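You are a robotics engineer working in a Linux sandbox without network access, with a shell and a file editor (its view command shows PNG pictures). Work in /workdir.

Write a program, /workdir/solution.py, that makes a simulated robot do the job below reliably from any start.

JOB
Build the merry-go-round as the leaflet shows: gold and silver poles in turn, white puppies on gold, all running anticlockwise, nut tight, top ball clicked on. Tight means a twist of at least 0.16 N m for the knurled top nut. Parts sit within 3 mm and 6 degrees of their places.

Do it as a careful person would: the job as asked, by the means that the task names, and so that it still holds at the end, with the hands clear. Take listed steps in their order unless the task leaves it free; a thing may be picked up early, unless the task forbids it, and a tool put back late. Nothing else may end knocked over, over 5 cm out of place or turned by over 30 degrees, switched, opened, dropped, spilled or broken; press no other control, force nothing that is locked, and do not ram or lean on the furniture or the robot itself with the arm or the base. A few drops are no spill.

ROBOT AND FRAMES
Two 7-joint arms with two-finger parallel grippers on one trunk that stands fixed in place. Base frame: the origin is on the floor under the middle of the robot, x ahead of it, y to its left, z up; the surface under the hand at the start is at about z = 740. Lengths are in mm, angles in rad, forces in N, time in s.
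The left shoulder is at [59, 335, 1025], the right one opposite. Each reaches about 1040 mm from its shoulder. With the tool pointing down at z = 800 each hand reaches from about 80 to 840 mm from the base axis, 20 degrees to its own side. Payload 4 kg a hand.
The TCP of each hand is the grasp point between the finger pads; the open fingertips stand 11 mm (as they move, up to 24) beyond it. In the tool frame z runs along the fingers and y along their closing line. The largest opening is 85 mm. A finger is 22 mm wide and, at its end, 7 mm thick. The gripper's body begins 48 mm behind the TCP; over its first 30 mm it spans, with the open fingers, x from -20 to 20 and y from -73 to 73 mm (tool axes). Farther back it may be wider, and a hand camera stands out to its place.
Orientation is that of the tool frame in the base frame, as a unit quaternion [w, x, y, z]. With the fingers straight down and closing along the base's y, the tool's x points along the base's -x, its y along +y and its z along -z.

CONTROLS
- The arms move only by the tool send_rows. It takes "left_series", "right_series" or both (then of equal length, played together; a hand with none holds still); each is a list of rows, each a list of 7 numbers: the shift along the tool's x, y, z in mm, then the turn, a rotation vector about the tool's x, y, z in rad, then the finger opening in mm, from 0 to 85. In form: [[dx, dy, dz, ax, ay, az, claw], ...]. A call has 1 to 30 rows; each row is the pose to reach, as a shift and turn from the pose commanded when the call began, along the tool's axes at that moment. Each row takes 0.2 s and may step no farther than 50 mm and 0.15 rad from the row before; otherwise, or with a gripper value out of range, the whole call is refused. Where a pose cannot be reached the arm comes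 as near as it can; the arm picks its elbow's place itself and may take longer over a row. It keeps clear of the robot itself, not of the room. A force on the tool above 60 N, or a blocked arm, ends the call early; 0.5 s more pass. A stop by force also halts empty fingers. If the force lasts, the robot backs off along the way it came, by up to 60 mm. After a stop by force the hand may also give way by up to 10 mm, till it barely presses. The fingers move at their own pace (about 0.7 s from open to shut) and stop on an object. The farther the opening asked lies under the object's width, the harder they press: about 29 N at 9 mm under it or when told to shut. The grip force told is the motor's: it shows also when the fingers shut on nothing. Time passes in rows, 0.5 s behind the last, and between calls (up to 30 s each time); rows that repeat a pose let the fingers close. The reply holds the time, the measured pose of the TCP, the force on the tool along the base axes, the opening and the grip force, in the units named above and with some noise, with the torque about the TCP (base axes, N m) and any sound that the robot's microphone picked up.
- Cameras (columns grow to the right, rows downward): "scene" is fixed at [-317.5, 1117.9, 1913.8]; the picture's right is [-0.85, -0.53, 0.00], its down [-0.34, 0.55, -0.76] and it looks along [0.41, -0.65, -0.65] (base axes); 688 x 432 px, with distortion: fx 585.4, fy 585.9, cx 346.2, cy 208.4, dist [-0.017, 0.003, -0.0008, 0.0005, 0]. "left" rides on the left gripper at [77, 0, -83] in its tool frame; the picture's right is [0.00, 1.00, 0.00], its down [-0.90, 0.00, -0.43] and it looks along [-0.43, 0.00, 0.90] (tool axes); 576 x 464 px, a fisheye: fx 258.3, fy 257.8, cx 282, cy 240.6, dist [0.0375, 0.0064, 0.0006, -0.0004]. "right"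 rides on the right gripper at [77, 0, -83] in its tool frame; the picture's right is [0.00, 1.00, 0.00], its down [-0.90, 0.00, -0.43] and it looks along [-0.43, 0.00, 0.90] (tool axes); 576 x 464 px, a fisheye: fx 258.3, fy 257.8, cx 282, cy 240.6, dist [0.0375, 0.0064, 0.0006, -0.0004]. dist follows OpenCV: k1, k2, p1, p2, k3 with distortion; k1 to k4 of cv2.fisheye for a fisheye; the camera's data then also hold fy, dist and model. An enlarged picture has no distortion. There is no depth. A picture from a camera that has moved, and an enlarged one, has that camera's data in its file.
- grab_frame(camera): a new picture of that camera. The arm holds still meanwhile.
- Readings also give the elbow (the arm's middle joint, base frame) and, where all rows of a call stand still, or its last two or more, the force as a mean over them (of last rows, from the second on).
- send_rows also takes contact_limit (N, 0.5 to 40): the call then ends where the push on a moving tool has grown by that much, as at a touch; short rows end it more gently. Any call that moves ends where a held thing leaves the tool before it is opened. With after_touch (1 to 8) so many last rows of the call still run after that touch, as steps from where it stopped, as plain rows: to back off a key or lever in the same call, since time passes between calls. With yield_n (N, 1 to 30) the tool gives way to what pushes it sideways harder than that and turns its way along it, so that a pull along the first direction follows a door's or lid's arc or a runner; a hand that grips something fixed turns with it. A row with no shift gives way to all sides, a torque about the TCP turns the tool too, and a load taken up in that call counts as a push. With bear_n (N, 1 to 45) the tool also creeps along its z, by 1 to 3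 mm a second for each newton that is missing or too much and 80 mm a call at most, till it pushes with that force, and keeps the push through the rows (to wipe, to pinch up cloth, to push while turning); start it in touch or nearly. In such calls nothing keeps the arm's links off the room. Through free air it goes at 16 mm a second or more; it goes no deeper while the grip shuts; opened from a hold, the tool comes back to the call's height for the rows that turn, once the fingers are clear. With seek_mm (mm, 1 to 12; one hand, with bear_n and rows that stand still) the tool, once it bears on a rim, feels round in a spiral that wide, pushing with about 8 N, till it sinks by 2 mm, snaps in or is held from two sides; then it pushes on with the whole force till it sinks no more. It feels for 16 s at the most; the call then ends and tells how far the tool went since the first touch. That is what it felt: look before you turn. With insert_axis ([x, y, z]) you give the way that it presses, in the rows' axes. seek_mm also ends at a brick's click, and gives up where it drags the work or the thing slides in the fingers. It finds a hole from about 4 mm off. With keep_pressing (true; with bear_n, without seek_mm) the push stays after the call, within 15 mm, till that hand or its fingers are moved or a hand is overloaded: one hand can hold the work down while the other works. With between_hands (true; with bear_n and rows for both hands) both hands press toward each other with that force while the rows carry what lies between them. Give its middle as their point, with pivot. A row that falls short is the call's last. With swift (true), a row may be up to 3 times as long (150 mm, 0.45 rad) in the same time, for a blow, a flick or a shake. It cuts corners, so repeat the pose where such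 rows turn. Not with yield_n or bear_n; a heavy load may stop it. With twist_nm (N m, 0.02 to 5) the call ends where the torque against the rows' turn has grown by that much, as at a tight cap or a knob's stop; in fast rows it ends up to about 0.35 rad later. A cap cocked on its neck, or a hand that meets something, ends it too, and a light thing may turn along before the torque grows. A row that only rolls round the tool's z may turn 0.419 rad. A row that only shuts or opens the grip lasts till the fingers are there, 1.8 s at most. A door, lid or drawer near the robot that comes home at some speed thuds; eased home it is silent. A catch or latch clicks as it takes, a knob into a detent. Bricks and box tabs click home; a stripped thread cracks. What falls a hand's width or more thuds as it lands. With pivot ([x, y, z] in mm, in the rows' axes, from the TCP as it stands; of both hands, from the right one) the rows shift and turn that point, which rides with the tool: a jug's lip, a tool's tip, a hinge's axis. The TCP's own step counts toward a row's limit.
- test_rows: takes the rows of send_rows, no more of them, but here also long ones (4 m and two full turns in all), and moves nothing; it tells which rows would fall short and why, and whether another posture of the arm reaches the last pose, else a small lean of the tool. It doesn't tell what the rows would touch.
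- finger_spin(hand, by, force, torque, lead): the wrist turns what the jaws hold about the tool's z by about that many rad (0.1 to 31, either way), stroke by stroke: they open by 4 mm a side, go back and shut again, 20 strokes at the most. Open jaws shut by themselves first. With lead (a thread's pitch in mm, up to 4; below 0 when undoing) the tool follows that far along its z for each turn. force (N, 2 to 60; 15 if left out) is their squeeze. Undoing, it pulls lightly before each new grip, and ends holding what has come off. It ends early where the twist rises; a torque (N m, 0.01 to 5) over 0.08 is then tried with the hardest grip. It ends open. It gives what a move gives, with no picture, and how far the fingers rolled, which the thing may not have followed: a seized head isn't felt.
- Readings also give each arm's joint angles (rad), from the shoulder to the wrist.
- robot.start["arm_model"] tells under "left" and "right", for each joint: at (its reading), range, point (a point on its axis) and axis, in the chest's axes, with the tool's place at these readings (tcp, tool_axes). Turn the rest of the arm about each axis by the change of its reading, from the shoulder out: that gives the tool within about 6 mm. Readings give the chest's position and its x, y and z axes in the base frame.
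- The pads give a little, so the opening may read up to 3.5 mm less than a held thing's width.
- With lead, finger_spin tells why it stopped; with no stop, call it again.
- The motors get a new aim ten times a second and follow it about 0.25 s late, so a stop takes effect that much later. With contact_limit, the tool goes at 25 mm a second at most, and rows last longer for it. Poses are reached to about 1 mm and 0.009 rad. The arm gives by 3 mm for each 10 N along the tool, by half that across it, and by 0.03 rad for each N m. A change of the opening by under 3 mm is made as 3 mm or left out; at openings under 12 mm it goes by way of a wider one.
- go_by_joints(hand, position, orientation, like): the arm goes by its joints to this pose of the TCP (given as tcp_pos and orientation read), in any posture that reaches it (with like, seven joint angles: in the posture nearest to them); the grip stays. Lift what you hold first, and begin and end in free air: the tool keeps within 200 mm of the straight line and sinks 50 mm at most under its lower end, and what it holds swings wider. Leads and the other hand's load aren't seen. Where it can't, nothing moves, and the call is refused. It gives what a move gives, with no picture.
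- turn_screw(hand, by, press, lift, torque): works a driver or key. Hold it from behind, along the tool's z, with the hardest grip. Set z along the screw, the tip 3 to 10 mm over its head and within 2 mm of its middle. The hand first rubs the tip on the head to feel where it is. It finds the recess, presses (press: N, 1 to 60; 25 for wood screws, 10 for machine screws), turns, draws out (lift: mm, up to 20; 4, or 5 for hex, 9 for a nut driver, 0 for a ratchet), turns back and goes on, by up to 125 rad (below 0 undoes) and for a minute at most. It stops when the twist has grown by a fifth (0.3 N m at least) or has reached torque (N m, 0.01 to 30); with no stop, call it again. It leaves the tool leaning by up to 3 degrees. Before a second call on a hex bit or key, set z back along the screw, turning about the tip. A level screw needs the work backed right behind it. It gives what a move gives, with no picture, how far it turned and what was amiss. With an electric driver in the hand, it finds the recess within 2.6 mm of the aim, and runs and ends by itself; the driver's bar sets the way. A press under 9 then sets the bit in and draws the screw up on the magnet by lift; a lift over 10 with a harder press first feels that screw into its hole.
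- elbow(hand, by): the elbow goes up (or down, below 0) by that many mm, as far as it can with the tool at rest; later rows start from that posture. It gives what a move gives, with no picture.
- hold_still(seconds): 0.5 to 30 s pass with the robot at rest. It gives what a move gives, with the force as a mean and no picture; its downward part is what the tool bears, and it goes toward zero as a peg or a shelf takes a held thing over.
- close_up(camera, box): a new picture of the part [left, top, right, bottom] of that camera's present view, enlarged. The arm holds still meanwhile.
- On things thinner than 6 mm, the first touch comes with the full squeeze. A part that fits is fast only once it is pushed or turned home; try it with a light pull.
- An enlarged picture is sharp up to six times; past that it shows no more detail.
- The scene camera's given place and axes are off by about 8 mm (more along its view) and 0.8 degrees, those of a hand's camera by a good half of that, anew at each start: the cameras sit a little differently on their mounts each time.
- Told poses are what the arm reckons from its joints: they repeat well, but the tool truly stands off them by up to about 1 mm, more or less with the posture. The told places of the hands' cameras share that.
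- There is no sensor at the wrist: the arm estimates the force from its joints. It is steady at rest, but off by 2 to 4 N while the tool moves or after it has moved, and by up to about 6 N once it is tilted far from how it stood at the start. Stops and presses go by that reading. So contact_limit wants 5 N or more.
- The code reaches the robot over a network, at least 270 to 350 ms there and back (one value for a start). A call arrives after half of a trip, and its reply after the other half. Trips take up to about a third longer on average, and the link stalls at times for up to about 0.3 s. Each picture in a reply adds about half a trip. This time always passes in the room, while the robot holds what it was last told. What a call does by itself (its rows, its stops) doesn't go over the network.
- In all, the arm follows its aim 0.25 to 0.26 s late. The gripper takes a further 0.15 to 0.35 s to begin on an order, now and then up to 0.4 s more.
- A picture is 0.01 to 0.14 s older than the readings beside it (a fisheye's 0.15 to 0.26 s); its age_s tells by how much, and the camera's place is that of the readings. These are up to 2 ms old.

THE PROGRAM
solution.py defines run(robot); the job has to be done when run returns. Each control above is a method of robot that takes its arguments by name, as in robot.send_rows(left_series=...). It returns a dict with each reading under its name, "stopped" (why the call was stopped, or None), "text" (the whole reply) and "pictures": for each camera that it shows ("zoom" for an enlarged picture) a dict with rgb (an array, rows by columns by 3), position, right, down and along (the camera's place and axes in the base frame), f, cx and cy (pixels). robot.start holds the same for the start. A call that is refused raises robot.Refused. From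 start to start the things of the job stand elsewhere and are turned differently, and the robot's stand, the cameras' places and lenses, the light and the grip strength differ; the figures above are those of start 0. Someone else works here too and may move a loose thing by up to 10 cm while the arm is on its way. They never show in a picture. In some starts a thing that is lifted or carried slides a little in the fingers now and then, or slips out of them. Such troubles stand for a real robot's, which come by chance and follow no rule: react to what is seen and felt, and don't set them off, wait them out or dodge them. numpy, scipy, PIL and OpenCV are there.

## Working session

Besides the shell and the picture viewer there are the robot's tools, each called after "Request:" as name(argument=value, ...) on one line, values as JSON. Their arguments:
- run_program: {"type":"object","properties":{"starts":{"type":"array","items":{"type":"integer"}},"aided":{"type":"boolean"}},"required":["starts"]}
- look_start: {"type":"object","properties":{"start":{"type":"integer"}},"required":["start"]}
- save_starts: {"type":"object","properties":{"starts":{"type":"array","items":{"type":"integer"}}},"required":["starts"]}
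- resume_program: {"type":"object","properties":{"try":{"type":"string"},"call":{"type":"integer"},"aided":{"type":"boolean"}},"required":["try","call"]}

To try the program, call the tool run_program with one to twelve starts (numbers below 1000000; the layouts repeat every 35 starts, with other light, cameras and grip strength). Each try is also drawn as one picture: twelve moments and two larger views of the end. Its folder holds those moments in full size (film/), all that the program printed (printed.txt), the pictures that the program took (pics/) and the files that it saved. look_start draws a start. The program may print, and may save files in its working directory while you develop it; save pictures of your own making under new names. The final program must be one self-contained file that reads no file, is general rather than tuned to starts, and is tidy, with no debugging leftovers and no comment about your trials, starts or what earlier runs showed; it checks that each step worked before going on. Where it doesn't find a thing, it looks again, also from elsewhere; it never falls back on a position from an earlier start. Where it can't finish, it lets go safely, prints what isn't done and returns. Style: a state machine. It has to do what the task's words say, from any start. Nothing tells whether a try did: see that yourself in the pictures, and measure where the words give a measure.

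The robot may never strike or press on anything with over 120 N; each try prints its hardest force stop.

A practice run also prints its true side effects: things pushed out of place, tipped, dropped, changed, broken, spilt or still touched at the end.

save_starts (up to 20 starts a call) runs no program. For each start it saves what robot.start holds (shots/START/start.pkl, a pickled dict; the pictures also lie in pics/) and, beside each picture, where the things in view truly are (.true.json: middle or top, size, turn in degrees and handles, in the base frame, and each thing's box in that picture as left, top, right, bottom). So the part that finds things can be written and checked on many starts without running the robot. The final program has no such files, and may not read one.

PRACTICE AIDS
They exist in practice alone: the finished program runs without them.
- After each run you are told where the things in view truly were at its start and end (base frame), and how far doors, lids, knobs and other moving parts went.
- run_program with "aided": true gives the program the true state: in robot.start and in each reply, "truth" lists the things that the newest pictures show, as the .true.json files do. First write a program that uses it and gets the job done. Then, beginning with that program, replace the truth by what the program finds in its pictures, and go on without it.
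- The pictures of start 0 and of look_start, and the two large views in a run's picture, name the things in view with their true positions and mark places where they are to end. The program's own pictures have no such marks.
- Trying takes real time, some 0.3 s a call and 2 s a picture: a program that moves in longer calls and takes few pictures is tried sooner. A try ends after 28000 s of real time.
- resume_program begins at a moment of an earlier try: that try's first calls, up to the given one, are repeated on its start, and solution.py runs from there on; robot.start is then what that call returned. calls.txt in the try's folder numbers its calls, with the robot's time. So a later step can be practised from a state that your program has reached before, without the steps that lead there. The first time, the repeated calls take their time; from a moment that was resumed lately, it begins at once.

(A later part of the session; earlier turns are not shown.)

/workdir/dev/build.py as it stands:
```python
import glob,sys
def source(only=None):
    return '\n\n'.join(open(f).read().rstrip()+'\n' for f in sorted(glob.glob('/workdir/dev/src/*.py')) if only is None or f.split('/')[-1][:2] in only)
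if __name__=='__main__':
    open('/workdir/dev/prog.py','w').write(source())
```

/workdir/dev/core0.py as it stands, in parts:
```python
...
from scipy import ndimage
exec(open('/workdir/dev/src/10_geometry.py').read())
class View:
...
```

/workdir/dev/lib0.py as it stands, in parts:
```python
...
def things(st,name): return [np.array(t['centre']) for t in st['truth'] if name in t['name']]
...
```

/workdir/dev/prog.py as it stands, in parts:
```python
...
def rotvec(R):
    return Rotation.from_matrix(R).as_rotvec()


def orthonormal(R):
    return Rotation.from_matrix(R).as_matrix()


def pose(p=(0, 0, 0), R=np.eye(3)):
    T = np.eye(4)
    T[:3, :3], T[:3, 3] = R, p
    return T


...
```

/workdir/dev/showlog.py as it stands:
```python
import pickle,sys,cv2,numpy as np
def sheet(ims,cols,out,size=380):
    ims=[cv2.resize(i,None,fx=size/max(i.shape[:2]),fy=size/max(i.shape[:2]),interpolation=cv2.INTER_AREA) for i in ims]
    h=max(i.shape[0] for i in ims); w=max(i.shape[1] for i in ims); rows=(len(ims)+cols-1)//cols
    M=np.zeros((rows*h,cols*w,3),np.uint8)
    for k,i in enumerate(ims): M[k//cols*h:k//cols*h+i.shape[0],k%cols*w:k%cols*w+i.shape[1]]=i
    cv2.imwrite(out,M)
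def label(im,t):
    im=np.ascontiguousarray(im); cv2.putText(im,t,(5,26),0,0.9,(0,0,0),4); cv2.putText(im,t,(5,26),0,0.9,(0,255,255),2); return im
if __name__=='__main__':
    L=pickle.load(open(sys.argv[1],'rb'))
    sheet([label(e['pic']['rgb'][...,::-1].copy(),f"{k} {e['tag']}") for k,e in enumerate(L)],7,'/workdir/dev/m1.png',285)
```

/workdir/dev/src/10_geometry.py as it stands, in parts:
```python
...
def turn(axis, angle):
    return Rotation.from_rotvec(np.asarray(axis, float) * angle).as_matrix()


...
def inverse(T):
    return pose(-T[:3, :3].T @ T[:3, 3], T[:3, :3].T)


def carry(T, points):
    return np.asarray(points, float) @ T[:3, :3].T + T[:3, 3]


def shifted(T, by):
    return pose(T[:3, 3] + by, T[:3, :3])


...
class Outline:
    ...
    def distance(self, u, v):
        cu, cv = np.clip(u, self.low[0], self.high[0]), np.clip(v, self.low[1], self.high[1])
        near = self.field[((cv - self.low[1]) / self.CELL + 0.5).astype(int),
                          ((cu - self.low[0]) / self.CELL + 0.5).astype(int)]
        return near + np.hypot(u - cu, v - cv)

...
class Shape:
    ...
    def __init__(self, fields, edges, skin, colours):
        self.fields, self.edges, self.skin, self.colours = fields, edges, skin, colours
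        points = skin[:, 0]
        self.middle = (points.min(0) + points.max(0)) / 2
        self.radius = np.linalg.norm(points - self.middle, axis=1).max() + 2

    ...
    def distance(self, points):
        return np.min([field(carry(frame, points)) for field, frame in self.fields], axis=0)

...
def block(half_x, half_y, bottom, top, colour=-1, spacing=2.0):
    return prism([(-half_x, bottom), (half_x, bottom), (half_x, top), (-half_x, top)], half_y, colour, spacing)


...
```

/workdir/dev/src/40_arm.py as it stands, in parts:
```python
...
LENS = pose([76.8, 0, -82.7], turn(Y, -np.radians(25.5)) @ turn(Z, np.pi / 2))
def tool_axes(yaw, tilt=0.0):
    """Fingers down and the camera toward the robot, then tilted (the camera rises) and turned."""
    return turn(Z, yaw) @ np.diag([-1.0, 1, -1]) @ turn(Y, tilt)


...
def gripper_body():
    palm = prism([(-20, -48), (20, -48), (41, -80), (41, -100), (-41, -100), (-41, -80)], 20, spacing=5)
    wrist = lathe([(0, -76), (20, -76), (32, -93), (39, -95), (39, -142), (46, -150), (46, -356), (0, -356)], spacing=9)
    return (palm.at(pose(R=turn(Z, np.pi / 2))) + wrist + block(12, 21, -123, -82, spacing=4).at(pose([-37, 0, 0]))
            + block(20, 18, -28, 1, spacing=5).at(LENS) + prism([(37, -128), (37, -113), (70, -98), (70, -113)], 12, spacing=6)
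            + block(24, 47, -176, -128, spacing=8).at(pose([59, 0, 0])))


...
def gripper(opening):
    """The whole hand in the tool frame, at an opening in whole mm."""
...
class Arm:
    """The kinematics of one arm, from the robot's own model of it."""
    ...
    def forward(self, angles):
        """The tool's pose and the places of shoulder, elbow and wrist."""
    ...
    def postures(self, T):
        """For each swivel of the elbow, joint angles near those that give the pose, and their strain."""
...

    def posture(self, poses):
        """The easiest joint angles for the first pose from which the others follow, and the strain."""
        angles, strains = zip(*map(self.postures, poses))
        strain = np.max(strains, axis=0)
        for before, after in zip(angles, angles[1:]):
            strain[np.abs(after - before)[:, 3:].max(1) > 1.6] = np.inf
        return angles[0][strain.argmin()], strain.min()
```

View /workdir/dev/m1.png

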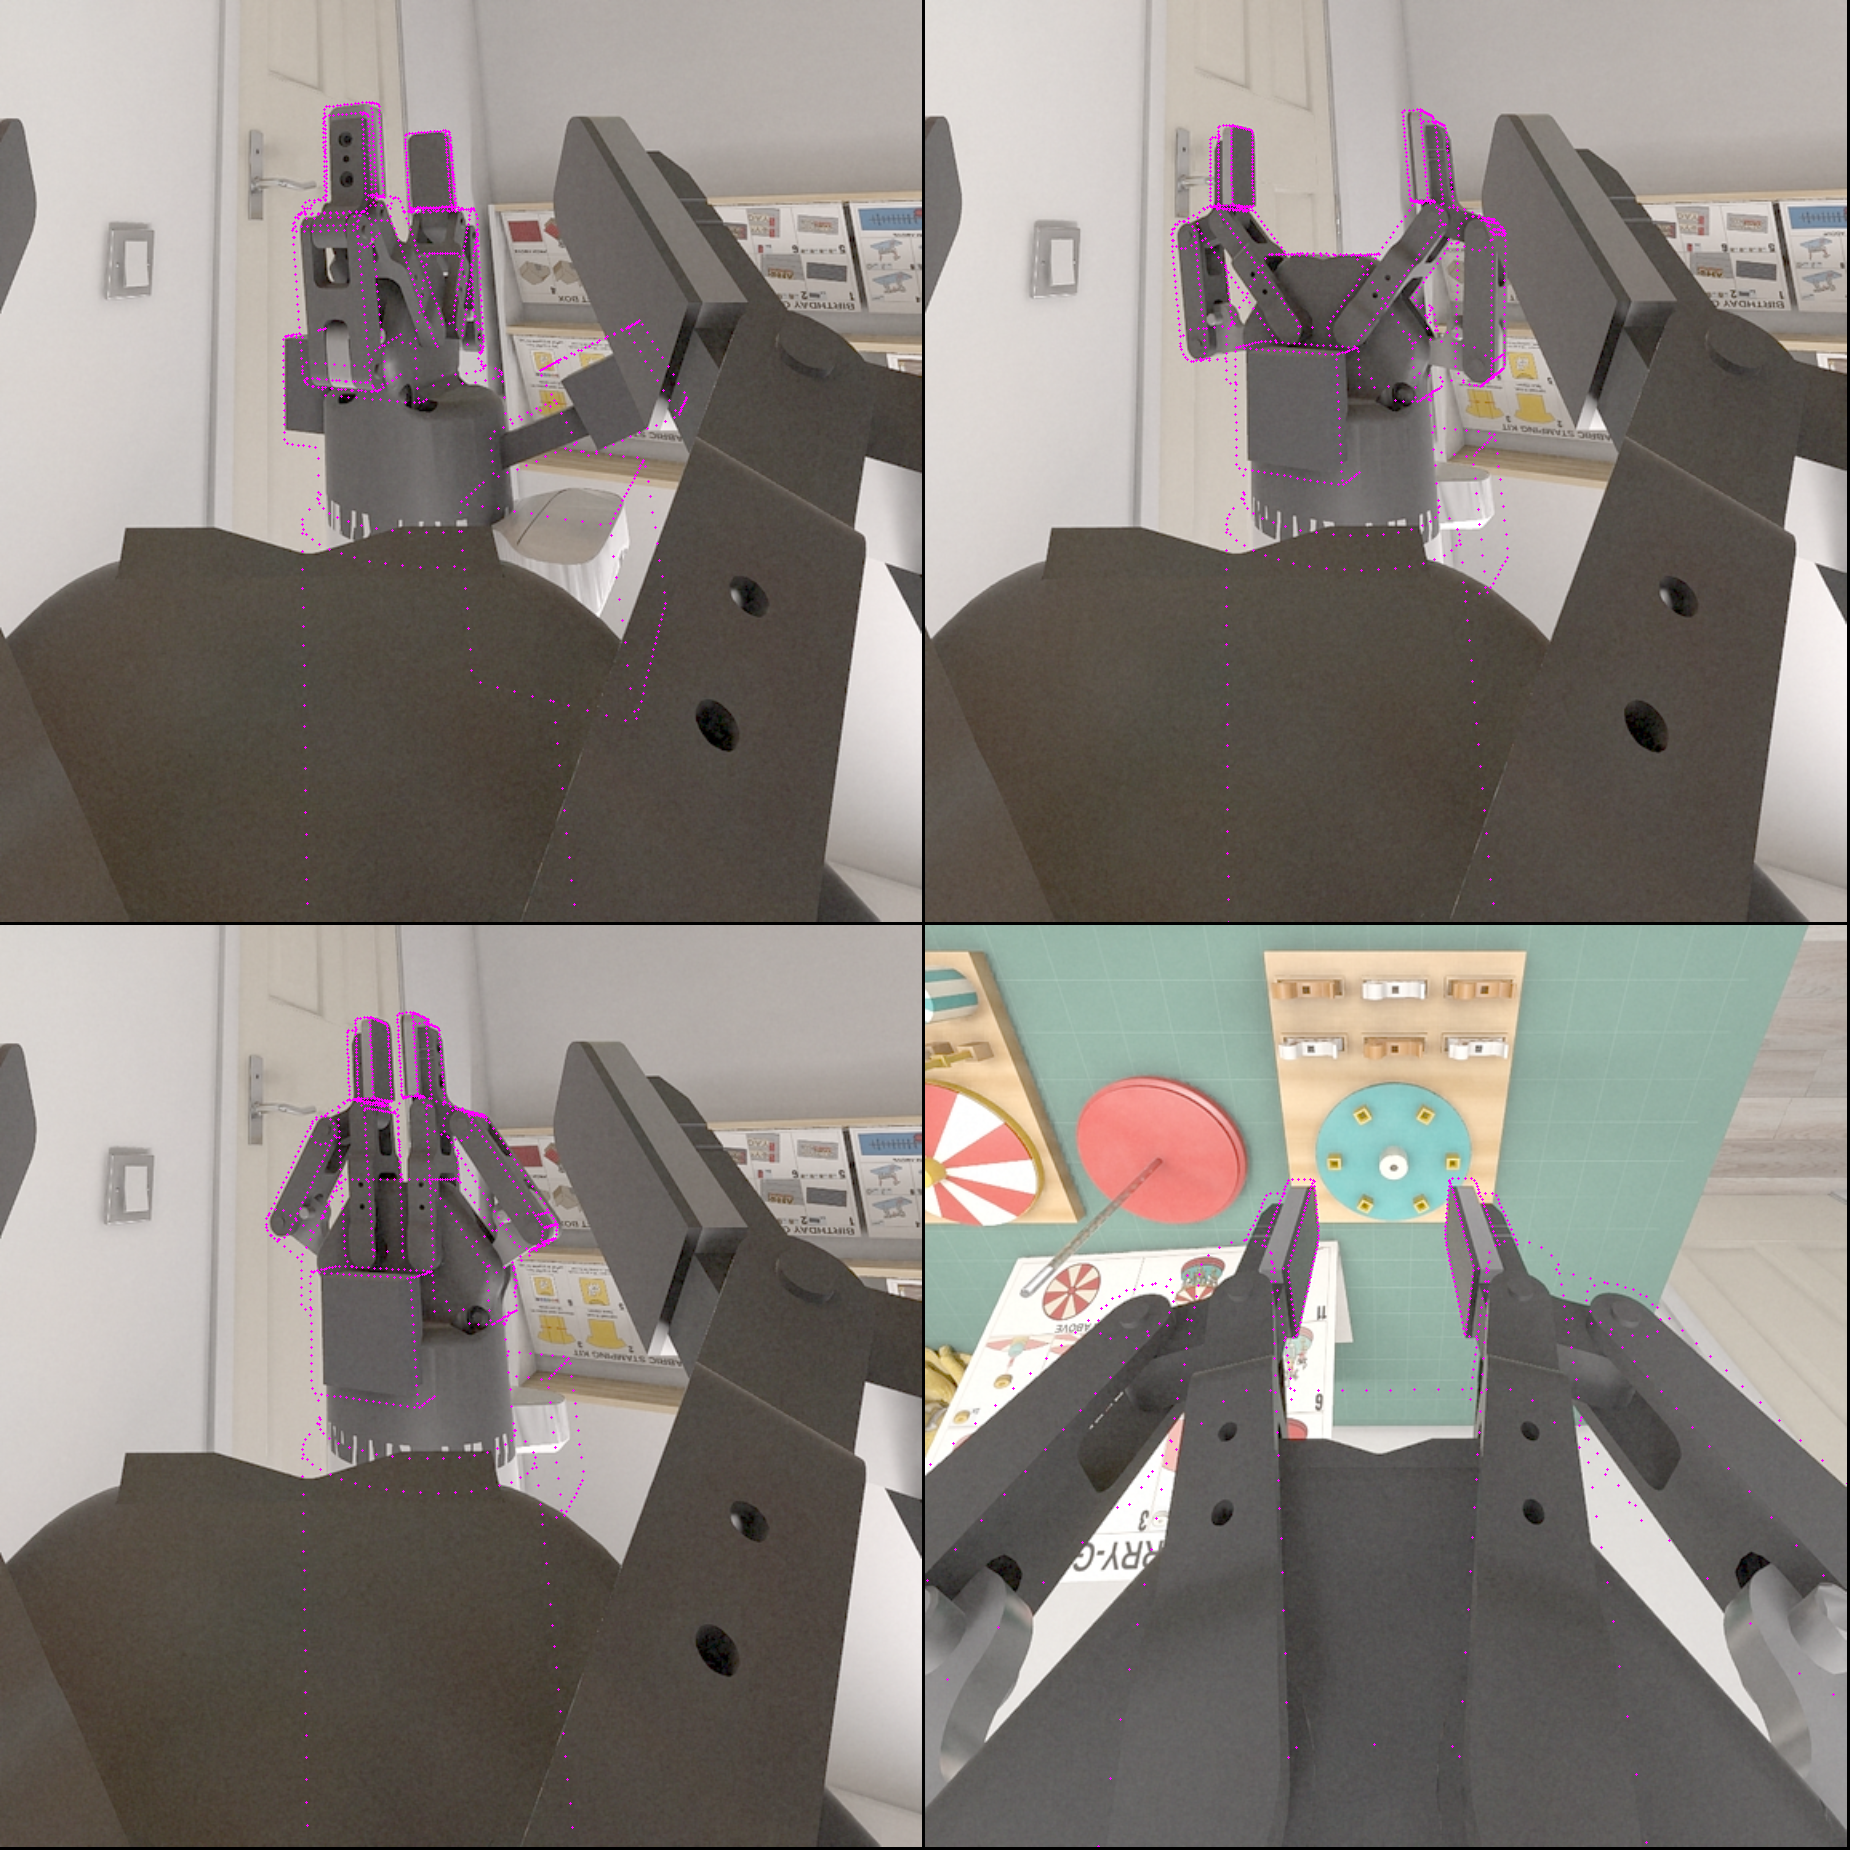

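```bash
cd /workdir/dev; sed -i 's/block(20, 18, -28, 1, spacing=5).at(LENS)/block(18, 17, -30, -4, spacing=5).at(LENS)/' src/40_arm.py
cat > t_c.py <<'EOF'
from prog import *
import pickle
for f in ('../runs/006_start7/log.pkl','../runs/005_start5/log.pkl'):
  L=pickle.load(open(f,'rb'))
  for h in ('left','right'):
    d=[rotvec(LENS[:3,:3].T@e['R'].T@np.column_stack([e['pic'][k] for k in ('right','down','along')])) for e in L if e['hand']==h]
    print(h,np.degrees(np.mean(d,0)).round(3),np.degrees(np.std(d,0)).round(3))
EOF
python3 build.py; python3 t_c.py
cat > ../solution.py <<'EOF'
import sys,time; sys.path.insert(0,'/workdir/dev')
from prog import *
def run(robot):
    s=robot.start
    chest=pose(s['chest position'],orthonormal(np.transpose(s['chest axes'])))
    a=Arm(s['arm_model']['right'],chest); now=np.array(s['right_joint angles']); t0=0
    for T in (pose([350,-450,1050],tool_axes(-1.5,-0.6)),pose([480,-100,1080],tool_axes(1.2,0.5)),pose([470,-120,1070],tool_axes(1.2,0.5))):
        q,st=a.posture([T]); x,y,z,w=Rotation.from_matrix(T[:3,:3]).as_quat(); c=time.time()
        r=robot.go_by_joints(hand='right',position=T[:3,3].tolist(),orientation=[w,x,y,z],like=q.tolist())
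        print(now.round(2),q.round(2),st,np.round(r['right_joint angles'],2),r['right_tcp_pos'],r['t']-t0,time.time()-c); t0=r['t']
        print([a.forward(now+(q-now)*k/6)[0][:3,3].round(0).tolist() for k in range(7)])
        now=np.array(r['right_joint angles'])
        r=robot.hold_still(seconds=0.5); print(r['right_tcp_pos'],r['right_orientation'],[w,x,y,z]); t0=r['t']
    print(r['text'])
EOF
```

```text
left [0.003 0.048 0.062] [0.039 0.04  0.048]
right [-0.015  0.026  0.059] [0.048 0.052 0.048]
left [-0.02  -0.017 -0.002] [0.043 0.062 0.05 ]
right [-0.005 -0.002 -0.014] [0.053 0.038 0.046]
```

Request:
run_program(starts=[7], aided=true)

```text
start 7: the program ran to its end; ended at 22 s after 6 calls; force stops 0; side effects: none; picture: runs/007_start7/film.png
truly, at the start (base frame, mm): round red base middle [596.0, 51.0, 847.0], turned -168.0 degrees; white bearing ring middle [419.0, -204.0, 762.0], turned -90.0 degrees; teal turntable middle [593.0, 310.0, 772.0], turned -90.0 degrees; gold pole middle [473.0, -95.0, 806.0], turned -90.0 degrees; white wooden puppy middle [467.0, 387.0, 777.0], turned -90.0 degrees; silver pole middle [473.0, -133.0, 806.0], turned -90.0 degrees; brown wooden puppy middle [467.0, 309.0, 777.0], turned -90.0 degrees; gold pole middle [473.0, -209.0, 806.0], turned -90.0 degrees; white wooden puppy middle [467.0, 231.0, 777.0], turned -90.0 degrees; silver pole middle [473.0, -171.0, 806.0], turned -90.0 degrees; brown wooden puppy middle [415.0, 387.0, 777.0], turned -90.0 degrees; gold pole middle [473.0, -247.0, 806.0], turned -90.0 degrees; white wooden puppy middle [415.0, 309.0, 777.0], turned -90.0 degrees; silver pole middle [473.0, -285.0, 806.0], turned -90.0 degrees; brown wooden puppy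 middle [415.0, 231.0, 777.0], turned -90.0 degrees; striped drum middle [419.0, -102.0, 780.0], turned -90.0 degrees
truly, at the end (base frame, mm): round red base middle [596.0, 51.0, 847.0], turned -168.0 degrees; white bearing ring middle [419.0, -204.0, 762.0], turned -90.0 degrees; teal turntable middle [593.0, 310.0, 772.0], turned -90.0 degrees; gold pole middle [473.0, -95.0, 806.0], turned -90.0 degrees; white wooden puppy middle [467.0, 387.0, 777.0], turned -90.0 degrees; silver pole middle [473.0, -133.0, 806.0], turned -90.0 degrees; brown wooden puppy middle [467.0, 309.0, 777.0], turned -90.0 degrees; gold pole middle [473.0, -209.0, 806.0], turned -90.0 degrees; white wooden puppy middle [467.0, 231.0, 777.0], turned -90.0 degrees; silver pole middle [473.0, -171.0, 806.0], turned -90.0 degrees; brown wooden puppy middle [415.0, 387.0, 777.0], turned -90.0 degrees; gold pole middle [473.0, -247.0, 806.0], turned -90.0 degrees; white wooden puppy middle [415.0, 309.0, 777.0], turned -90.0 degrees; silver pole middle [473.0, -285.0, 806.0], turned -90.0 degrees; brown wooden puppy middle [415.0, 231.0, 777.0], turned -90.0 degrees; striped drum middle [419.0, -102.0, 780.0], turned -90.0 degrees
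[ 0.12  0.62 -0.6   1.23  0.34  1.39  2.44] [0.21 0.   0.   2.03 0.63 1.27 1.19] 0.22976671962120812 [ 0.06  0.   -0.12  2.03  0.63  1.25  1.21] [349.6, -450.3, 1049.7] 4.5 2.7068135738372803
[[533.0, -102.0, 1005.0], [518.0, -161.0, 1009.0], [498.0, -222.0, 1018.0], [472.0, -283.0, 1029.0], [438.0, -341.0, 1040.0], [397.0, -395.0, 1048.0], [349.0, -443.0, 1050.0]]
[350.0, -450.1, 1049.7] [0.216, 0.651, 0.7, -0.199] [np.float64(0.2162288457413933), np.float64(0.6511943798526235), np.float64(0.6990090751222019), np.float64(-0.20143802723047488)]
[ 0.06  0.   -0.12  2.03  0.63  1.25  1.21] [ 1.03  1.07  1.64  0.75 -0.74  2.2  -1.88] inf [ 0.97  0.84  0.95  0.78 -0.25  2.05 -2.15] [480.2, -99.9, 1080.0] 10.599999999999998 6.481780052185059
[[350.0, -450.0, 1049.0], [359.0, -431.0, 1036.0], [386.0, -397.0, 1035.0], [427.0, -352.0, 1042.0], [471.0, -289.0, 1055.0], [500.0, -202.0, 1067.0], [493.0, -96.0, 1069.0]]
[480.3, -100.0, 1080.2] [-0.205, -0.549, 0.799, -0.138] [np.float64(-0.2041912988424207), np.float64(-0.5470891062978721), np.float64(0.7996779293661807), np.float64(-0.1396947834811984)]
[ 0.97  0.84  0.95  0.78 -0.25  2.05 -2.15] [ 0.79  0.71  0.33  0.9   0.11  1.95 -2.41] 2.9150384634150024 [ 0.79  0.69  0.35  0.92  0.11  1.94 -2.4 ] [470.1, -119.8, 1070.8] 2.5 1.57987642288208
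[[480.0, -100.0, 1080.0], [479.0, -104.0, 1075.0], [477.0, -108.0, 1072.0], [476.0, -110.0, 1069.0], [474.0, -112.0, 1067.0], [473.0, -112.0, 1067.0], [471.0, -112.0, 1067.0]]
[469.9, -120.2, 1070.1] [-0.206, -0.546, 0.8, -0.14] [np.float64(-0.2041912988424207), np.float64(-0.5470891062978721), np.float64(0.7996779293661807), np.float64(-0.1396947834811984)]
t: 21.7
left_tcp_pos: [498.3, 380.4, 1018.6]
left_orientation: [0.0, 0.0, 1.0, 0.0]
left_contact_force: [-0.1, 1.2, -0.2]
left_mean force: [-0.18, 1.24, -0.2]
left_wrist_torque: [-0.09, 0.03, -0.03]
left_width: 85.1
left_grip_force: 0.0
left_joint angles: [0.323, 0.374, 0.634, 1.546, -0.227, 1.295, -2.803]
left_elbow: [210.9, 286.0, 1415.1]
right_tcp_pos: [469.9, -120.2, 1070.1]
right_orientation: [-0.206, -0.546, 0.8, -0.14]
right_contact_force: [1.6, -1.8, 0.8]
right_mean force: [1.62, -1.69, 0.79]
right_wrist_torque: [0.04, 0.13, -0.14]
right_width: 85.1
right_grip_force: 0.0
right_joint angles: [0.791, 0.695, 0.349, 0.922, 0.112, 1.943, -2.398]
right_elbow: [254.1, -141.0, 1346.9]
chest position: [-0.0, 0.1, 1024.8]
chest axes: [[1.0, 0.0, 0.0], [0.0, 1.0, 0.0], [0.0, 0.0, 1.0]]
```

```bash
cd /workdir/dev; cat > src/50_hand.py <<'EOF'
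# ---------------------------------------------------------------- hands

class Stuck(Exception):
    """A step could not be carried out as planned."""


class Scene:
    """What is known of the things on the table."""

    def __init__(self):
        self.things, self.hands = [], []

    def solids(self, but=()):
        return [(thing.shape, thing.T) for thing in self.things if thing.T is not None and thing not in but]

    def clearance(self, points, margins, but=()):
        """The least distance of the points from the table and the things, beyond their margins."""
        least = (points[:, 2] - TABLE - margins).min()
        low, high = points.min(0), points.max(0)
        for shape, T in self.solids(but):
            middle = carry(T, shape.middle)
            if np.linalg.norm(middle - np.clip(middle, low, high)) < shape.radius + 30:
                local = carry(inverse(T), points)
                near = (np.abs(local - shape.middle) < shape.half + 30 + margins[:, None]).all(1)
                if near.any():
                    least = min(least, (shape.distance(local[near]) - margins[near]).min())
        return min(least, 30)


def between(start, end, share):
    swing = rotvec(start[:3, :3].T @ end[:3, :3])
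    return pose(start[:3, 3] + share * (end[:3, 3] - start[:3, 3]), start[:3, :3] @ turn(swing, share))


def steps_between(start, end, length, angle):
    return max(1, int(np.ceil(max(np.linalg.norm(end[:3, 3] - start[:3, 3]) / length,
                                  np.linalg.norm(rotvec(start[:3, :3].T @ end[:3, :3])) / angle))))


def raised(T, level):
    return shifted(T, Z * max(0.0, level - T[2, 3]))


class Hand:
    """One arm with its gripper and camera. It holds `load`, whose pose in the tool frame is `grip`."""

    def __init__(self, robot, side, scene):
        self.robot, self.side, self.scene = robot, side, scene
        start = robot.start
        self.arm = Arm(start['arm_model'][side], pose(start['chest position'], orthonormal(np.transpose(start['chest axes']))))
        self.fisheye = start['pictures'][side]
        self.green = table_colour(self.fisheye['rgb'])
        self.lens, self.claw, self.load, self.grip = LENS, 85.0, None, None
        self.read(start)

    def read(self, reply):
        w, x, y, z = reply[self.side + '_orientation']
        self.T = pose(reply[self.side + '_tcp_pos'], Rotation.from_quat([x, y, z, w]).as_matrix())
        self.angles = np.array(reply[self.side + '_joint angles'])
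        self.width, self.force = reply[self.side + '_width'], np.array(reply[self.side + '_contact_force'])
        return reply

    def row(self, T):
        step = inverse(self.T) @ T
        return [*step[:3, 3].tolist(), *rotvec(step[:3, :3]).tolist(), float(self.claw)]

    def send(self, rows, **options):
        return self.read(self.robot.send_rows(**{self.side + '_series': rows}, **options))

    def glide(self, goal, step=45.0, settle=2, **options):
        """Moves the tool straight to the goal; tells why it stopped short, if it did."""
        while True:
            count = steps_between(self.T, goal, step, 0.14)
            rows = [self.row(between(self.T, goal, k / count)) for k in range(1, count + 1)]
            last = count + settle <= 30
            stopped = self.send(rows + rows[-1:] * settle if last else rows[:25], **options)['stopped']
            if stopped or last:
                return stopped

    def set_claw(self, opening):
        self.claw = float(np.clip(opening, 0, 85))
        self.send([self.row(self.T)] * 2)

    def rest(self, seconds=0.5):
        return self.read(self.robot.hold_still(seconds=seconds))

    def reaches(self, poses):
        return 'short' not in self.robot.test_rows(**{self.side + '_series': [self.row(T) for T in poses]})['text']

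    def bodies(self, T):
        held = [(self.load.shape, T @ self.grip)] if self.load else []
        return [(gripper(round(min(self.width, 85))), T)] + held

    def room(self, T, joints=None, but=()):
        """How far the hand, its load and its forearm would be from everything else."""
        points = np.concatenate([carry(place, shape.skin[::3, 0]) for shape, place in self.bodies(T)])
        margins = np.zeros(len(points))
        if joints is not None:
            points = np.concatenate([points, np.linspace(joints[1], joints[2], 12)])
            margins = np.concatenate([margins, np.full(12, 48.0)])
        other = next(hand for hand in self.scene.hands if hand is not self)
        its_joints = other.arm.forward(other.angles)[1]
        limbs = np.concatenate([np.linspace(its_joints[1], its_joints[2], 6), np.linspace(its_joints[2], other.T[:3, 3], 6)])
        apart = np.linalg.norm(points[::10, None] - limbs, axis=2).min() - 110
        return min(apart, self.scene.clearance(points, margins, but))

    def line_room(self, start, end, but=()):
        count = steps_between(start, end, 12, 0.1)
        return min(self.room(between(start, end, k / count), but=but) for k in range(1, count + 1))

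    def swing_is_free(self, first, last):
        count = int(np.abs(last - first).max() / 0.06) + 2
        path = [self.arm.forward(angles) for angles in np.linspace(first, last, count)]
        places = np.array([T[:3, 3] for T, _ in path])
        if (np.linalg.norm(places - np.linspace(places[0], places[-1], count), axis=1).max() > 170
                or places[:, 2].min() < min(places[0, 2], places[-1, 2]) - 40):
            return False
        return all(self.room(T, joints) > 24 for T, joints in path)

    def swing(self, goal, angles):
        x, y, z, w = Rotation.from_matrix(goal[:3, :3]).as_quat().tolist()
        try:
            reply = self.robot.go_by_joints(hand=self.side, position=goal[:3, 3].tolist(), orientation=[w, x, y, z],
                                            like=angles.tolist())
        except self.robot.Refused as refusal:
            raise Stuck(f'the {self.side} arm finds no way: {refusal}') from None
        self.read(reply)

    def travel(self, goal, then=()):
        """Takes the tool through free air to the goal, in a posture from which it can go on to `then`."""
        angles, strain = self.arm.posture([goal, *then], self.angles)
        if not np.isfinite(strain):
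            raise Stuck(f'the {self.side} arm does not reach there')
        margin = min(10, self.room(self.T) - 1, self.room(goal) - 1)
        if (np.abs(angles - self.angles).max() < 0.8 and self.line_room(self.T, goal) > margin
                and self.reaches([goal, *then])):
            return self.arrive(goal)
        for level in np.arange(min(self.T[2, 3], goal[2, 3]), 1240, 30):
            start, end = raised(self.T, level), raised(goal, level)
            last, strain = self.arm.posture([end, goal, *then], self.angles)
            first = self.arm.nearest(start, self.angles)
            if (np.isfinite(strain) and first is not None and self.swing_is_free(first, last)
                    and min(self.line_room(self.T, start), self.line_room(end, goal)) > min(2, margin)):
                if level > self.T[2, 3]:
                    self.glide(start, settle=0)
                if self.swing_is_free(self.angles, last):
                    self.swing(end, last)
                    return self.arrive(goal)
        raise Stuck(f'the {self.side} arm has no free way')

    def arrive(self, goal):
        stopped = self.glide(goal)
        if stopped or np.linalg.norm(self.T[:3, 3] - goal[:3, 3]) > 4:
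            raise Stuck(f'the {self.side} arm did not arrive: {stopped}')

    def survey(self):
        return View(self.robot.grab_frame(camera=self.side)['pictures'][self.side], self)

    def look(self, point, radius):
        """An enlarged picture of the ball of this radius round the point."""
        local = carry(inverse(self.T @ self.lens), point)
        size = np.array(self.fisheye['rgb'].shape[1::-1])
        half = np.clip(self.fisheye['f'] * radius / np.linalg.norm(local), 48, 200)
        middle = np.clip(pixels(self.fisheye, local), half, size - half)
        box = np.round([*(middle - half), *(middle + half)]).astype(int).tolist()
        return View(self.robot.close_up(camera=self.side, box=box)['pictures']['zoom'], self)
EOF
python3 - <<'EOF'
p='/workdir/dev/src/40_arm.py'
s=open(p).read()
s=s[:s.index('    def posture(self, poses):')]+'''    def posture(self, poses, now=None):
        """The easiest joint angles for the first pose from which the others follow, and the strain."""
        angles, strains = zip(*map(self.postures, poses))
        strain = np.max(strains, axis=0)
        for before, after in zip(angles, angles[1:]):
            strain[np.abs(after - before)[:, 3:].max(1) > 1.6] = np.inf
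        if now is not None:
            strain = strain + 0.25 * np.abs(angles[0] - now).max(1)
        return angles[0][strain.argmin()], strain.min()

    def nearest(self, T, now):
        """The joint angles for the pose that lie nearest to the present ones, if any lie near."""
        angles, _ = self.postures(T)
        usable = ((angles > self.low) & (angles < self.high)).all(1)
        gap = np.where(usable, np.abs(angles - now).max(1), np.inf)
        return angles[gap.argmin()] if gap.min() < 1.4 else None
'''
open(p,'w').write(s)
p='/workdir/dev/src/10_geometry.py'
s=open(p).read()
s=s.replace('''        self.middle = (points.min(0) + points.max(0)) / 2
''','''        self.middle, self.half = (points.max(0) + points.min(0)) / 2, (points.max(0) - points.min(0)) / 2
''')
open(p,'w').write(s)
EOF
cat > src/20_parts.py <<'EOF'
# ---------------------------------------------------------------- the things

TABLE = 740.0
EOF
cat > src/30_vision.py <<'EOF'
# ---------------------------------------------------------------- seeing

def chroma(rgb):
    """Redness, blueness and brightness, as logarithms."""
    red, green, blue = np.moveaxis(np.log(rgb.astype(np.float32) + 6), -1, 0)
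    return np.stack([red - green, blue - green, green], -1)


def table_colour(rgb):
    """The chroma of the green cutting mat, against which all colours are judged."""
    values = chroma(cv2.blur(rgb, (3, 3))).reshape(-1, 3)
    middle = np.array([-0.32, -0.15])
    for reach in (0.18, 0.1, 0.06):
        near = values[np.linalg.norm(values[:, :2] - middle[:2], axis=1) < reach]
        middle = np.median(near, axis=0)
    return middle


def pixels(picture, local):
    """Where points of the camera's frame lie in its picture."""
    side, depth = local[..., :2], local[..., 2:]
    if picture.get('model') == 'fisheye':
        radius = np.maximum(np.linalg.norm(side, axis=-1, keepdims=True), 1e-6)
        angle = np.arctan2(radius, depth)
        side = side / radius * angle * np.polyval([*picture['dist'][::-1], 1], angle ** 2)
    else:
        side = side / np.maximum(depth, 1e-3)
    return side * [picture['f'], picture.get('fy', picture['f'])] + [picture['cx'], picture['cy']]


class View:
    """A picture of a hand's camera, with the pose of that hand."""

    def __init__(self, picture, hand):
        self.picture, self.hand = picture, hand
        axes = orthonormal(np.column_stack([picture['right'], picture['down'], picture['along']]))
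        self.tool = pose(hand.T[:3, 3], axes @ LENS[:3, :3].T)
        self.opening = round(min(hand.width, 85))
EOF
python3 build.py
cat > ../solution.py <<'EOF'
import sys,time,pickle; sys.path.insert(0,'/workdir/dev')
from prog import *
class Th:
    def __init__(s,shape,T): s.shape=shape; s.T=T
def run(robot):
    c0=time.time(); scene=Scene(); H={s:Hand(robot,s,scene) for s in ('left','right')}; scene.hands=list(H.values())
    truth=robot.start['truth']; g=lambda n:np.array([t['centre'] for t in truth if n in t['name']][0])
    b=g('base'); scene.things.append(Th(block(300,600,0,220,spacing=20),pose([450,0,740])))
    scene.things.append(Th(block(100,260,0,290,spacing=20),pose([b[0]+290,b[1],740])))
    LOG=[]
    def keep(v,tag): LOG.append(dict(hand=v.hand.side,tag=tag,pic=v.picture,tool=v.tool,opening=v.opening))
    for h in H.values(): h.glide(raised(h.T,1090),settle=0)
    H['right'].travel(pose([370,-420,1090],tool_axes(0)))
    for side,other in (('left','right'),('right','left')):
        h=H[side]; s=h.arm.side
        for x,y in ((370,400),(370,130),(560,130),(560,400)):
            h.travel(pose([x,s*y,1085],tool_axes(0))); keep(h.survey(),'survey')
            keep(h.look([x-40,s*y,750],170),'zoom')
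        h.travel(pose([370,s*450,1090],tool_axes(0)))
    pickle.dump(dict(log=LOG,truth=truth,green={s:h.green for s,h in H.items()}),open('log.pkl','wb'))
    print(time.time()-c0)
EOF
```

```text
(no output)
```

Request:
run_program(starts=[0,14,16,27], aided=true)

```text
start 0: the program ran to its end; ended at 83 s after 40 calls; force stops 0; side effects: none; picture: runs/008_start0/film.png
truly, at the start (base frame, mm): round red base middle [437.0, 11.0, 847.0], turned -108.0 degrees; white bearing ring middle [269.0, -254.0, 762.0], turned -90.0 degrees; teal turntable middle [443.0, 260.0, 772.0], turned -90.0 degrees; gold pole middle [323.0, -145.0, 806.0], turned -90.0 degrees; white wooden puppy middle [317.0, 337.0, 777.0], turned -90.0 degrees; silver pole middle [323.0, -183.0, 806.0], turned -90.0 degrees; brown wooden puppy middle [317.0, 259.0, 777.0], turned -90.0 degrees; gold pole middle [323.0, -259.0, 806.0], turned -90.0 degrees; white wooden puppy middle [317.0, 181.0, 777.0], turned -90.0 degrees; silver pole middle [323.0, -221.0, 806.0], turned -90.0 degrees; brown wooden puppy middle [265.0, 337.0, 777.0], turned -90.0 degrees; gold pole middle [323.0, -297.0, 806.0], turned -90.0 degrees; white wooden puppy middle [265.0, 259.0, 777.0], turned -90.0 degrees; silver pole middle [323.0, -335.0, 806.0], turned -90.0 degrees; brown wooden puppy middle [265.0, 181.0, 777.0], turned -90.0 degrees; striped drum middle [218.0, -64.0, 763.0], turned -164.0 degrees
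truly, at the end (base frame, mm): round red base middle [437.0, 11.0, 847.0], turned -108.0 degrees; white bearing ring middle [269.0, -254.0, 762.0], turned -90.0 degrees; teal turntable middle [443.0, 260.0, 772.0], turned -90.0 degrees; gold pole middle [323.0, -145.0, 806.0], turned -90.0 degrees; white wooden puppy middle [317.0, 337.0, 777.0], turned -90.0 degrees; silver pole middle [323.0, -183.0, 806.0], turned -90.0 degrees; brown wooden puppy middle [317.0, 259.0, 777.0], turned -90.0 degrees; gold pole middle [323.0, -259.0, 806.0], turned -90.0 degrees; white wooden puppy middle [317.0, 181.0, 777.0], turned -90.0 degrees; silver pole middle [323.0, -221.0, 806.0], turned -90.0 degrees; brown wooden puppy middle [265.0, 337.0, 777.0], turned -90.0 degrees; gold pole middle [323.0, -297.0, 806.0], turned -90.0 degrees; white wooden puppy middle [265.0, 259.0, 777.0], turned -90.0 degrees; silver pole middle [323.0, -335.0, 806.0], turned -90.0 degrees; brown wooden puppy middle [265.0, 181.0, 777.0], turned -90.0 degrees; striped drum middle [218.0, -64.0, 763.0], turned -164.0 degrees
59.44524073600769

start 14: the program ran to its end; ended at 84 s after 40 calls; force stops 0; side effects: none; picture: runs/008_start14/film.png
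truly, at the start (base frame, mm): round red base middle [516.0, 18.0, 847.0], turned -89.0 degrees; white bearing ring middle [389.0, -258.0, 762.0], turned -84.0 degrees; teal turntable middle [543.0, 260.0, 772.0], turned -90.0 degrees; gold pole middle [431.0, -144.0, 806.0], turned -84.0 degrees; white wooden puppy middle [417.0, 337.0, 777.0], turned -90.0 degrees; silver pole middle [435.0, -182.0, 806.0], turned -84.0 degrees; brown wooden puppy middle [417.0, 259.0, 777.0], turned -90.0 degrees; gold pole middle [443.0, -257.0, 806.0], turned -84.0 degrees; white wooden puppy middle [417.0, 181.0, 777.0], turned -90.0 degrees; silver pole middle [439.0, -219.0, 806.0], turned -84.0 degrees; brown wooden puppy middle [365.0, 337.0, 777.0], turned -90.0 degrees; gold pole middle [447.0, -295.0, 806.0], turned -84.0 degrees; white wooden puppy middle [365.0, 259.0, 777.0], turned -90.0 degrees; silver pole middle [451.0, -333.0, 806.0], turned -84.0 degrees; brown wooden puppy middle [365.0, 181.0, 777.0], turned -90.0 degrees; striped drum middle [365.0, -132.0, 780.0], turned 17.0 degrees
truly, at the end (base frame, mm): round red base middle [516.0, 18.0, 847.0], turned -89.0 degrees; white bearing ring middle [389.0, -258.0, 762.0], turned -84.0 degrees; teal turntable middle [543.0, 260.0, 772.0], turned -90.0 degrees; gold pole middle [431.0, -144.0, 806.0], turned -84.0 degrees; white wooden puppy middle [417.0, 337.0, 777.0], turned -90.0 degrees; silver pole middle [435.0, -182.0, 806.0], turned -84.0 degrees; brown wooden puppy middle [417.0, 259.0, 777.0], turned -90.0 degrees; gold pole middle [443.0, -257.0, 806.0], turned -84.0 degrees; white wooden puppy middle [417.0, 181.0, 777.0], turned -90.0 degrees; silver pole middle [439.0, -219.0, 806.0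], turned -84.0 degrees; brown wooden puppy middle [365.0, 337.0, 777.0], turned -90.0 degrees; gold pole middle [447.0, -295.0, 806.0], turned -84.0 degrees; white wooden puppy middle [365.0, 259.0, 777.0], turned -90.0 degrees; silver pole middle [451.0, -333.0, 806.0], turned -84.0 degrees; brown wooden puppy middle [365.0, 181.0, 777.0], turned -90.0 degrees; striped drum middle [365.0, -132.0, 780.0], turned 17.0 degrees
59.363285303115845

start 16: the program ran to its end; ended at 84 s after 41 calls; force stops 0; side effects: none; picture: runs/008_start16/film.png
truly, at the start (base frame, mm): round red base middle [396.0, 9.0, 847.0], turned 177.0 degrees; white bearing ring middle [269.0, -254.0, 762.0], turned -90.0 degrees; teal turntable middle [446.0, 241.0, 772.0], turned -90.0 degrees; gold pole middle [323.0, -145.0, 806.0], turned -90.0 degrees; white wooden puppy middle [320.0, 320.0, 777.0], turned -90.0 degrees; silver pole middle [323.0, -183.0, 806.0], turned -90.0 degrees; brown wooden puppy middle [320.0, 242.0, 777.0], turned -90.0 degrees; gold pole middle [323.0, -259.0, 806.0], turned -90.0 degrees; white wooden puppy middle [319.0, 164.0, 777.0], turned -90.0 degrees; silver pole middle [323.0, -221.0, 806.0], turned -90.0 degrees; brown wooden puppy middle [268.0, 320.0, 777.0], turned -90.0 degrees; gold pole middle [323.0, -297.0, 806.0], turned -90.0 degrees; white wooden puppy middle [268.0, 242.0, 777.0], turned -90.0 degrees; silver pole middle [323.0, -335.0, 806.0], turned -90.0 degrees; brown wooden puppy middle [267.0, 164.0, 777.0], turned -90.0 degrees; striped drum middle [216.0, -106.0, 770.0], turned -157.0 degrees
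truly, at the end (base frame, mm): round red base middle [396.0, 9.0, 847.0], turned 177.0 degrees; white bearing ring middle [269.0, -254.0, 762.0], turned -90.0 degrees; teal turntable middle [446.0, 241.0, 772.0], turned -90.0 degrees; gold pole middle [323.0, -145.0, 806.0], turned -90.0 degrees; white wooden puppy middle [320.0, 320.0, 777.0], turned -90.0 degrees; silver pole middle [323.0, -183.0, 806.0], turned -90.0 degrees; brown wooden puppy middle [320.0, 242.0, 777.0], turned -90.0 degrees; gold pole middle [323.0, -259.0, 806.0], turned -90.0 degrees; white wooden puppy middle [319.0, 164.0, 777.0], turned -90.0 degrees; silver pole middle [323.0, -221.0, 806.0], turned -90.0 degrees; brown wooden puppy middle [268.0, 320.0, 777.0], turned -90.0 degrees; gold pole middle [323.0, -297.0, 806.0], turned -90.0 degrees; white wooden puppy middle [268.0, 242.0, 777.0], turned -90.0 degrees; silver pole middle [323.0, -335.0, 806.0], turned -90.0 degrees; brown wooden puppy middle [267.0, 164.0, 777.0], turned -90.0 degrees; striped drum middle [216.0, -106.0, 770.0], turned -157.0 degrees
59.52723741531372

start 27: the program ran to its end; ended at 81 s after 41 calls; force stops 0; side effects: none; picture: runs/008_start27/film.png
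truly, at the start (base frame, mm): round red base middle [566.0, 20.0, 847.0], turned 84.0 degrees; white bearing ring middle [469.0, -254.0, 762.0], turned -90.0 degrees; teal turntable middle [643.0, 260.0, 772.0], turned -90.0 degrees; gold pole middle [523.0, -145.0, 806.0], turned -90.0 degrees; white wooden puppy middle [517.0, 337.0, 777.0], turned -90.0 degrees; silver pole middle [523.0, -183.0, 806.0], turned -90.0 degrees; brown wooden puppy middle [517.0, 259.0, 777.0], turned -90.0 degrees; gold pole middle [523.0, -259.0, 806.0], turned -90.0 degrees; white wooden puppy middle [517.0, 181.0, 777.0], turned -90.0 degrees; silver pole middle [523.0, -221.0, 806.0], turned -90.0 degrees; brown wooden puppy middle [465.0, 337.0, 777.0], turned -90.0 degrees; gold pole middle [523.0, -297.0, 806.0], turned -90.0 degrees; white wooden puppy middle [465.0, 259.0, 777.0], turned -90.0 degrees; silver pole middle [523.0, -335.0, 806.0], turned -90.0 degrees; brown wooden puppy middle [465.0, 181.0, 777.0], turned -90.0 degrees; striped drum middle [438.0, -151.0, 780.0], turned -145.0 degrees
truly, at the end (base frame, mm): round red base middle [566.0, 20.0, 847.0], turned 84.0 degrees; white bearing ring middle [469.0, -254.0, 762.0], turned -90.0 degrees; teal turntable middle [643.0, 260.0, 772.0], turned -90.0 degrees; gold pole middle [523.0, -145.0, 806.0], turned -90.0 degrees; white wooden puppy middle [517.0, 337.0, 777.0], turned -90.0 degrees; silver pole middle [523.0, -183.0, 806.0], turned -90.0 degrees; brown wooden puppy middle [517.0, 259.0, 777.0], turned -90.0 degrees; gold pole middle [523.0, -259.0, 806.0], turned -90.0 degrees; white wooden puppy middle [517.0, 181.0, 777.0], turned -90.0 degrees; silver pole middle [523.0, -221.0, 806.0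], turned -90.0 degrees; brown wooden puppy middle [465.0, 337.0, 777.0], turned -90.0 degrees; gold pole middle [523.0, -297.0, 806.0], turned -90.0 degrees; white wooden puppy middle [465.0, 259.0, 777.0], turned -90.0 degrees; silver pole middle [523.0, -335.0, 806.0], turned -90.0 degrees; brown wooden puppy middle [465.0, 181.0, 777.0], turned -90.0 degrees; striped drum middle [438.0, -151.0, 780.0], turned -145.0 degrees
59.5547194480896
```

```bash
cd /workdir; tail -n 3 runs/008*/printed.txt; cat runs/008_start0/calls.txt | awk '{printf "%s %s; ", $2,$4}'
```

```text
==> runs/008_start0/printed.txt <==
59.44524073600769

==> runs/008_start14/printed.txt <==
59.363285303115845

==> runs/008_start16/printed.txt <==
59.52723741531372

==> runs/008_start27/printed.txt <==
59.5547194480896
1.2 send_rows; 2.4 send_rows; 6.9 go_by_joints; 8.3 send_rows; 12.4 go_by_joints; 13.8 send_rows; 14.1 grab_frame; 14.6 close_up; 18.9 go_by_joints; 20.2 send_rows; 20.6 grab_frame; 21.1 close_up; 21.5 test_rows; 23.8 send_rows; 24.2 grab_frame; 24.7 close_up; 25.2 test_rows; 27.8 send_rows; 28.1 grab_frame; 28.7 close_up; 46.1 go_by_joints; 47.5 send_rows; 47.9 test_rows; 49.3 send_rows; 49.6 grab_frame; 50.1 close_up; 54.5 go_by_joints; 55.9 send_rows; 56.2 grab_frame; 56.7 close_up; 57.1 test_rows; 59.4 send_rows; 59.9 grab_frame; 60.4 close_up; 60.9 test_rows; 63.3 send_rows; 63.6 grab_frame; 64.1 close_up; 81.5 go_by_joints; 83.0 send_rows; 
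```

```bash
cd /workdir/dev; cat > t_show.py <<'EOF'
import pickle,sys
from showlog import *
L=pickle.load(open(sys.argv[1],'rb'))['log']
sheet([label(e['pic']['rgb'][...,::-1].copy(),f"{k} {e['tag']}") for k,e in enumerate(L) if e['tag']==sys.argv[2]],4,'/workdir/dev/m1.png',500)
EOF
python3 t_show.py ../runs/008_start27/log.pkl survey
```

```text
(no output)
```

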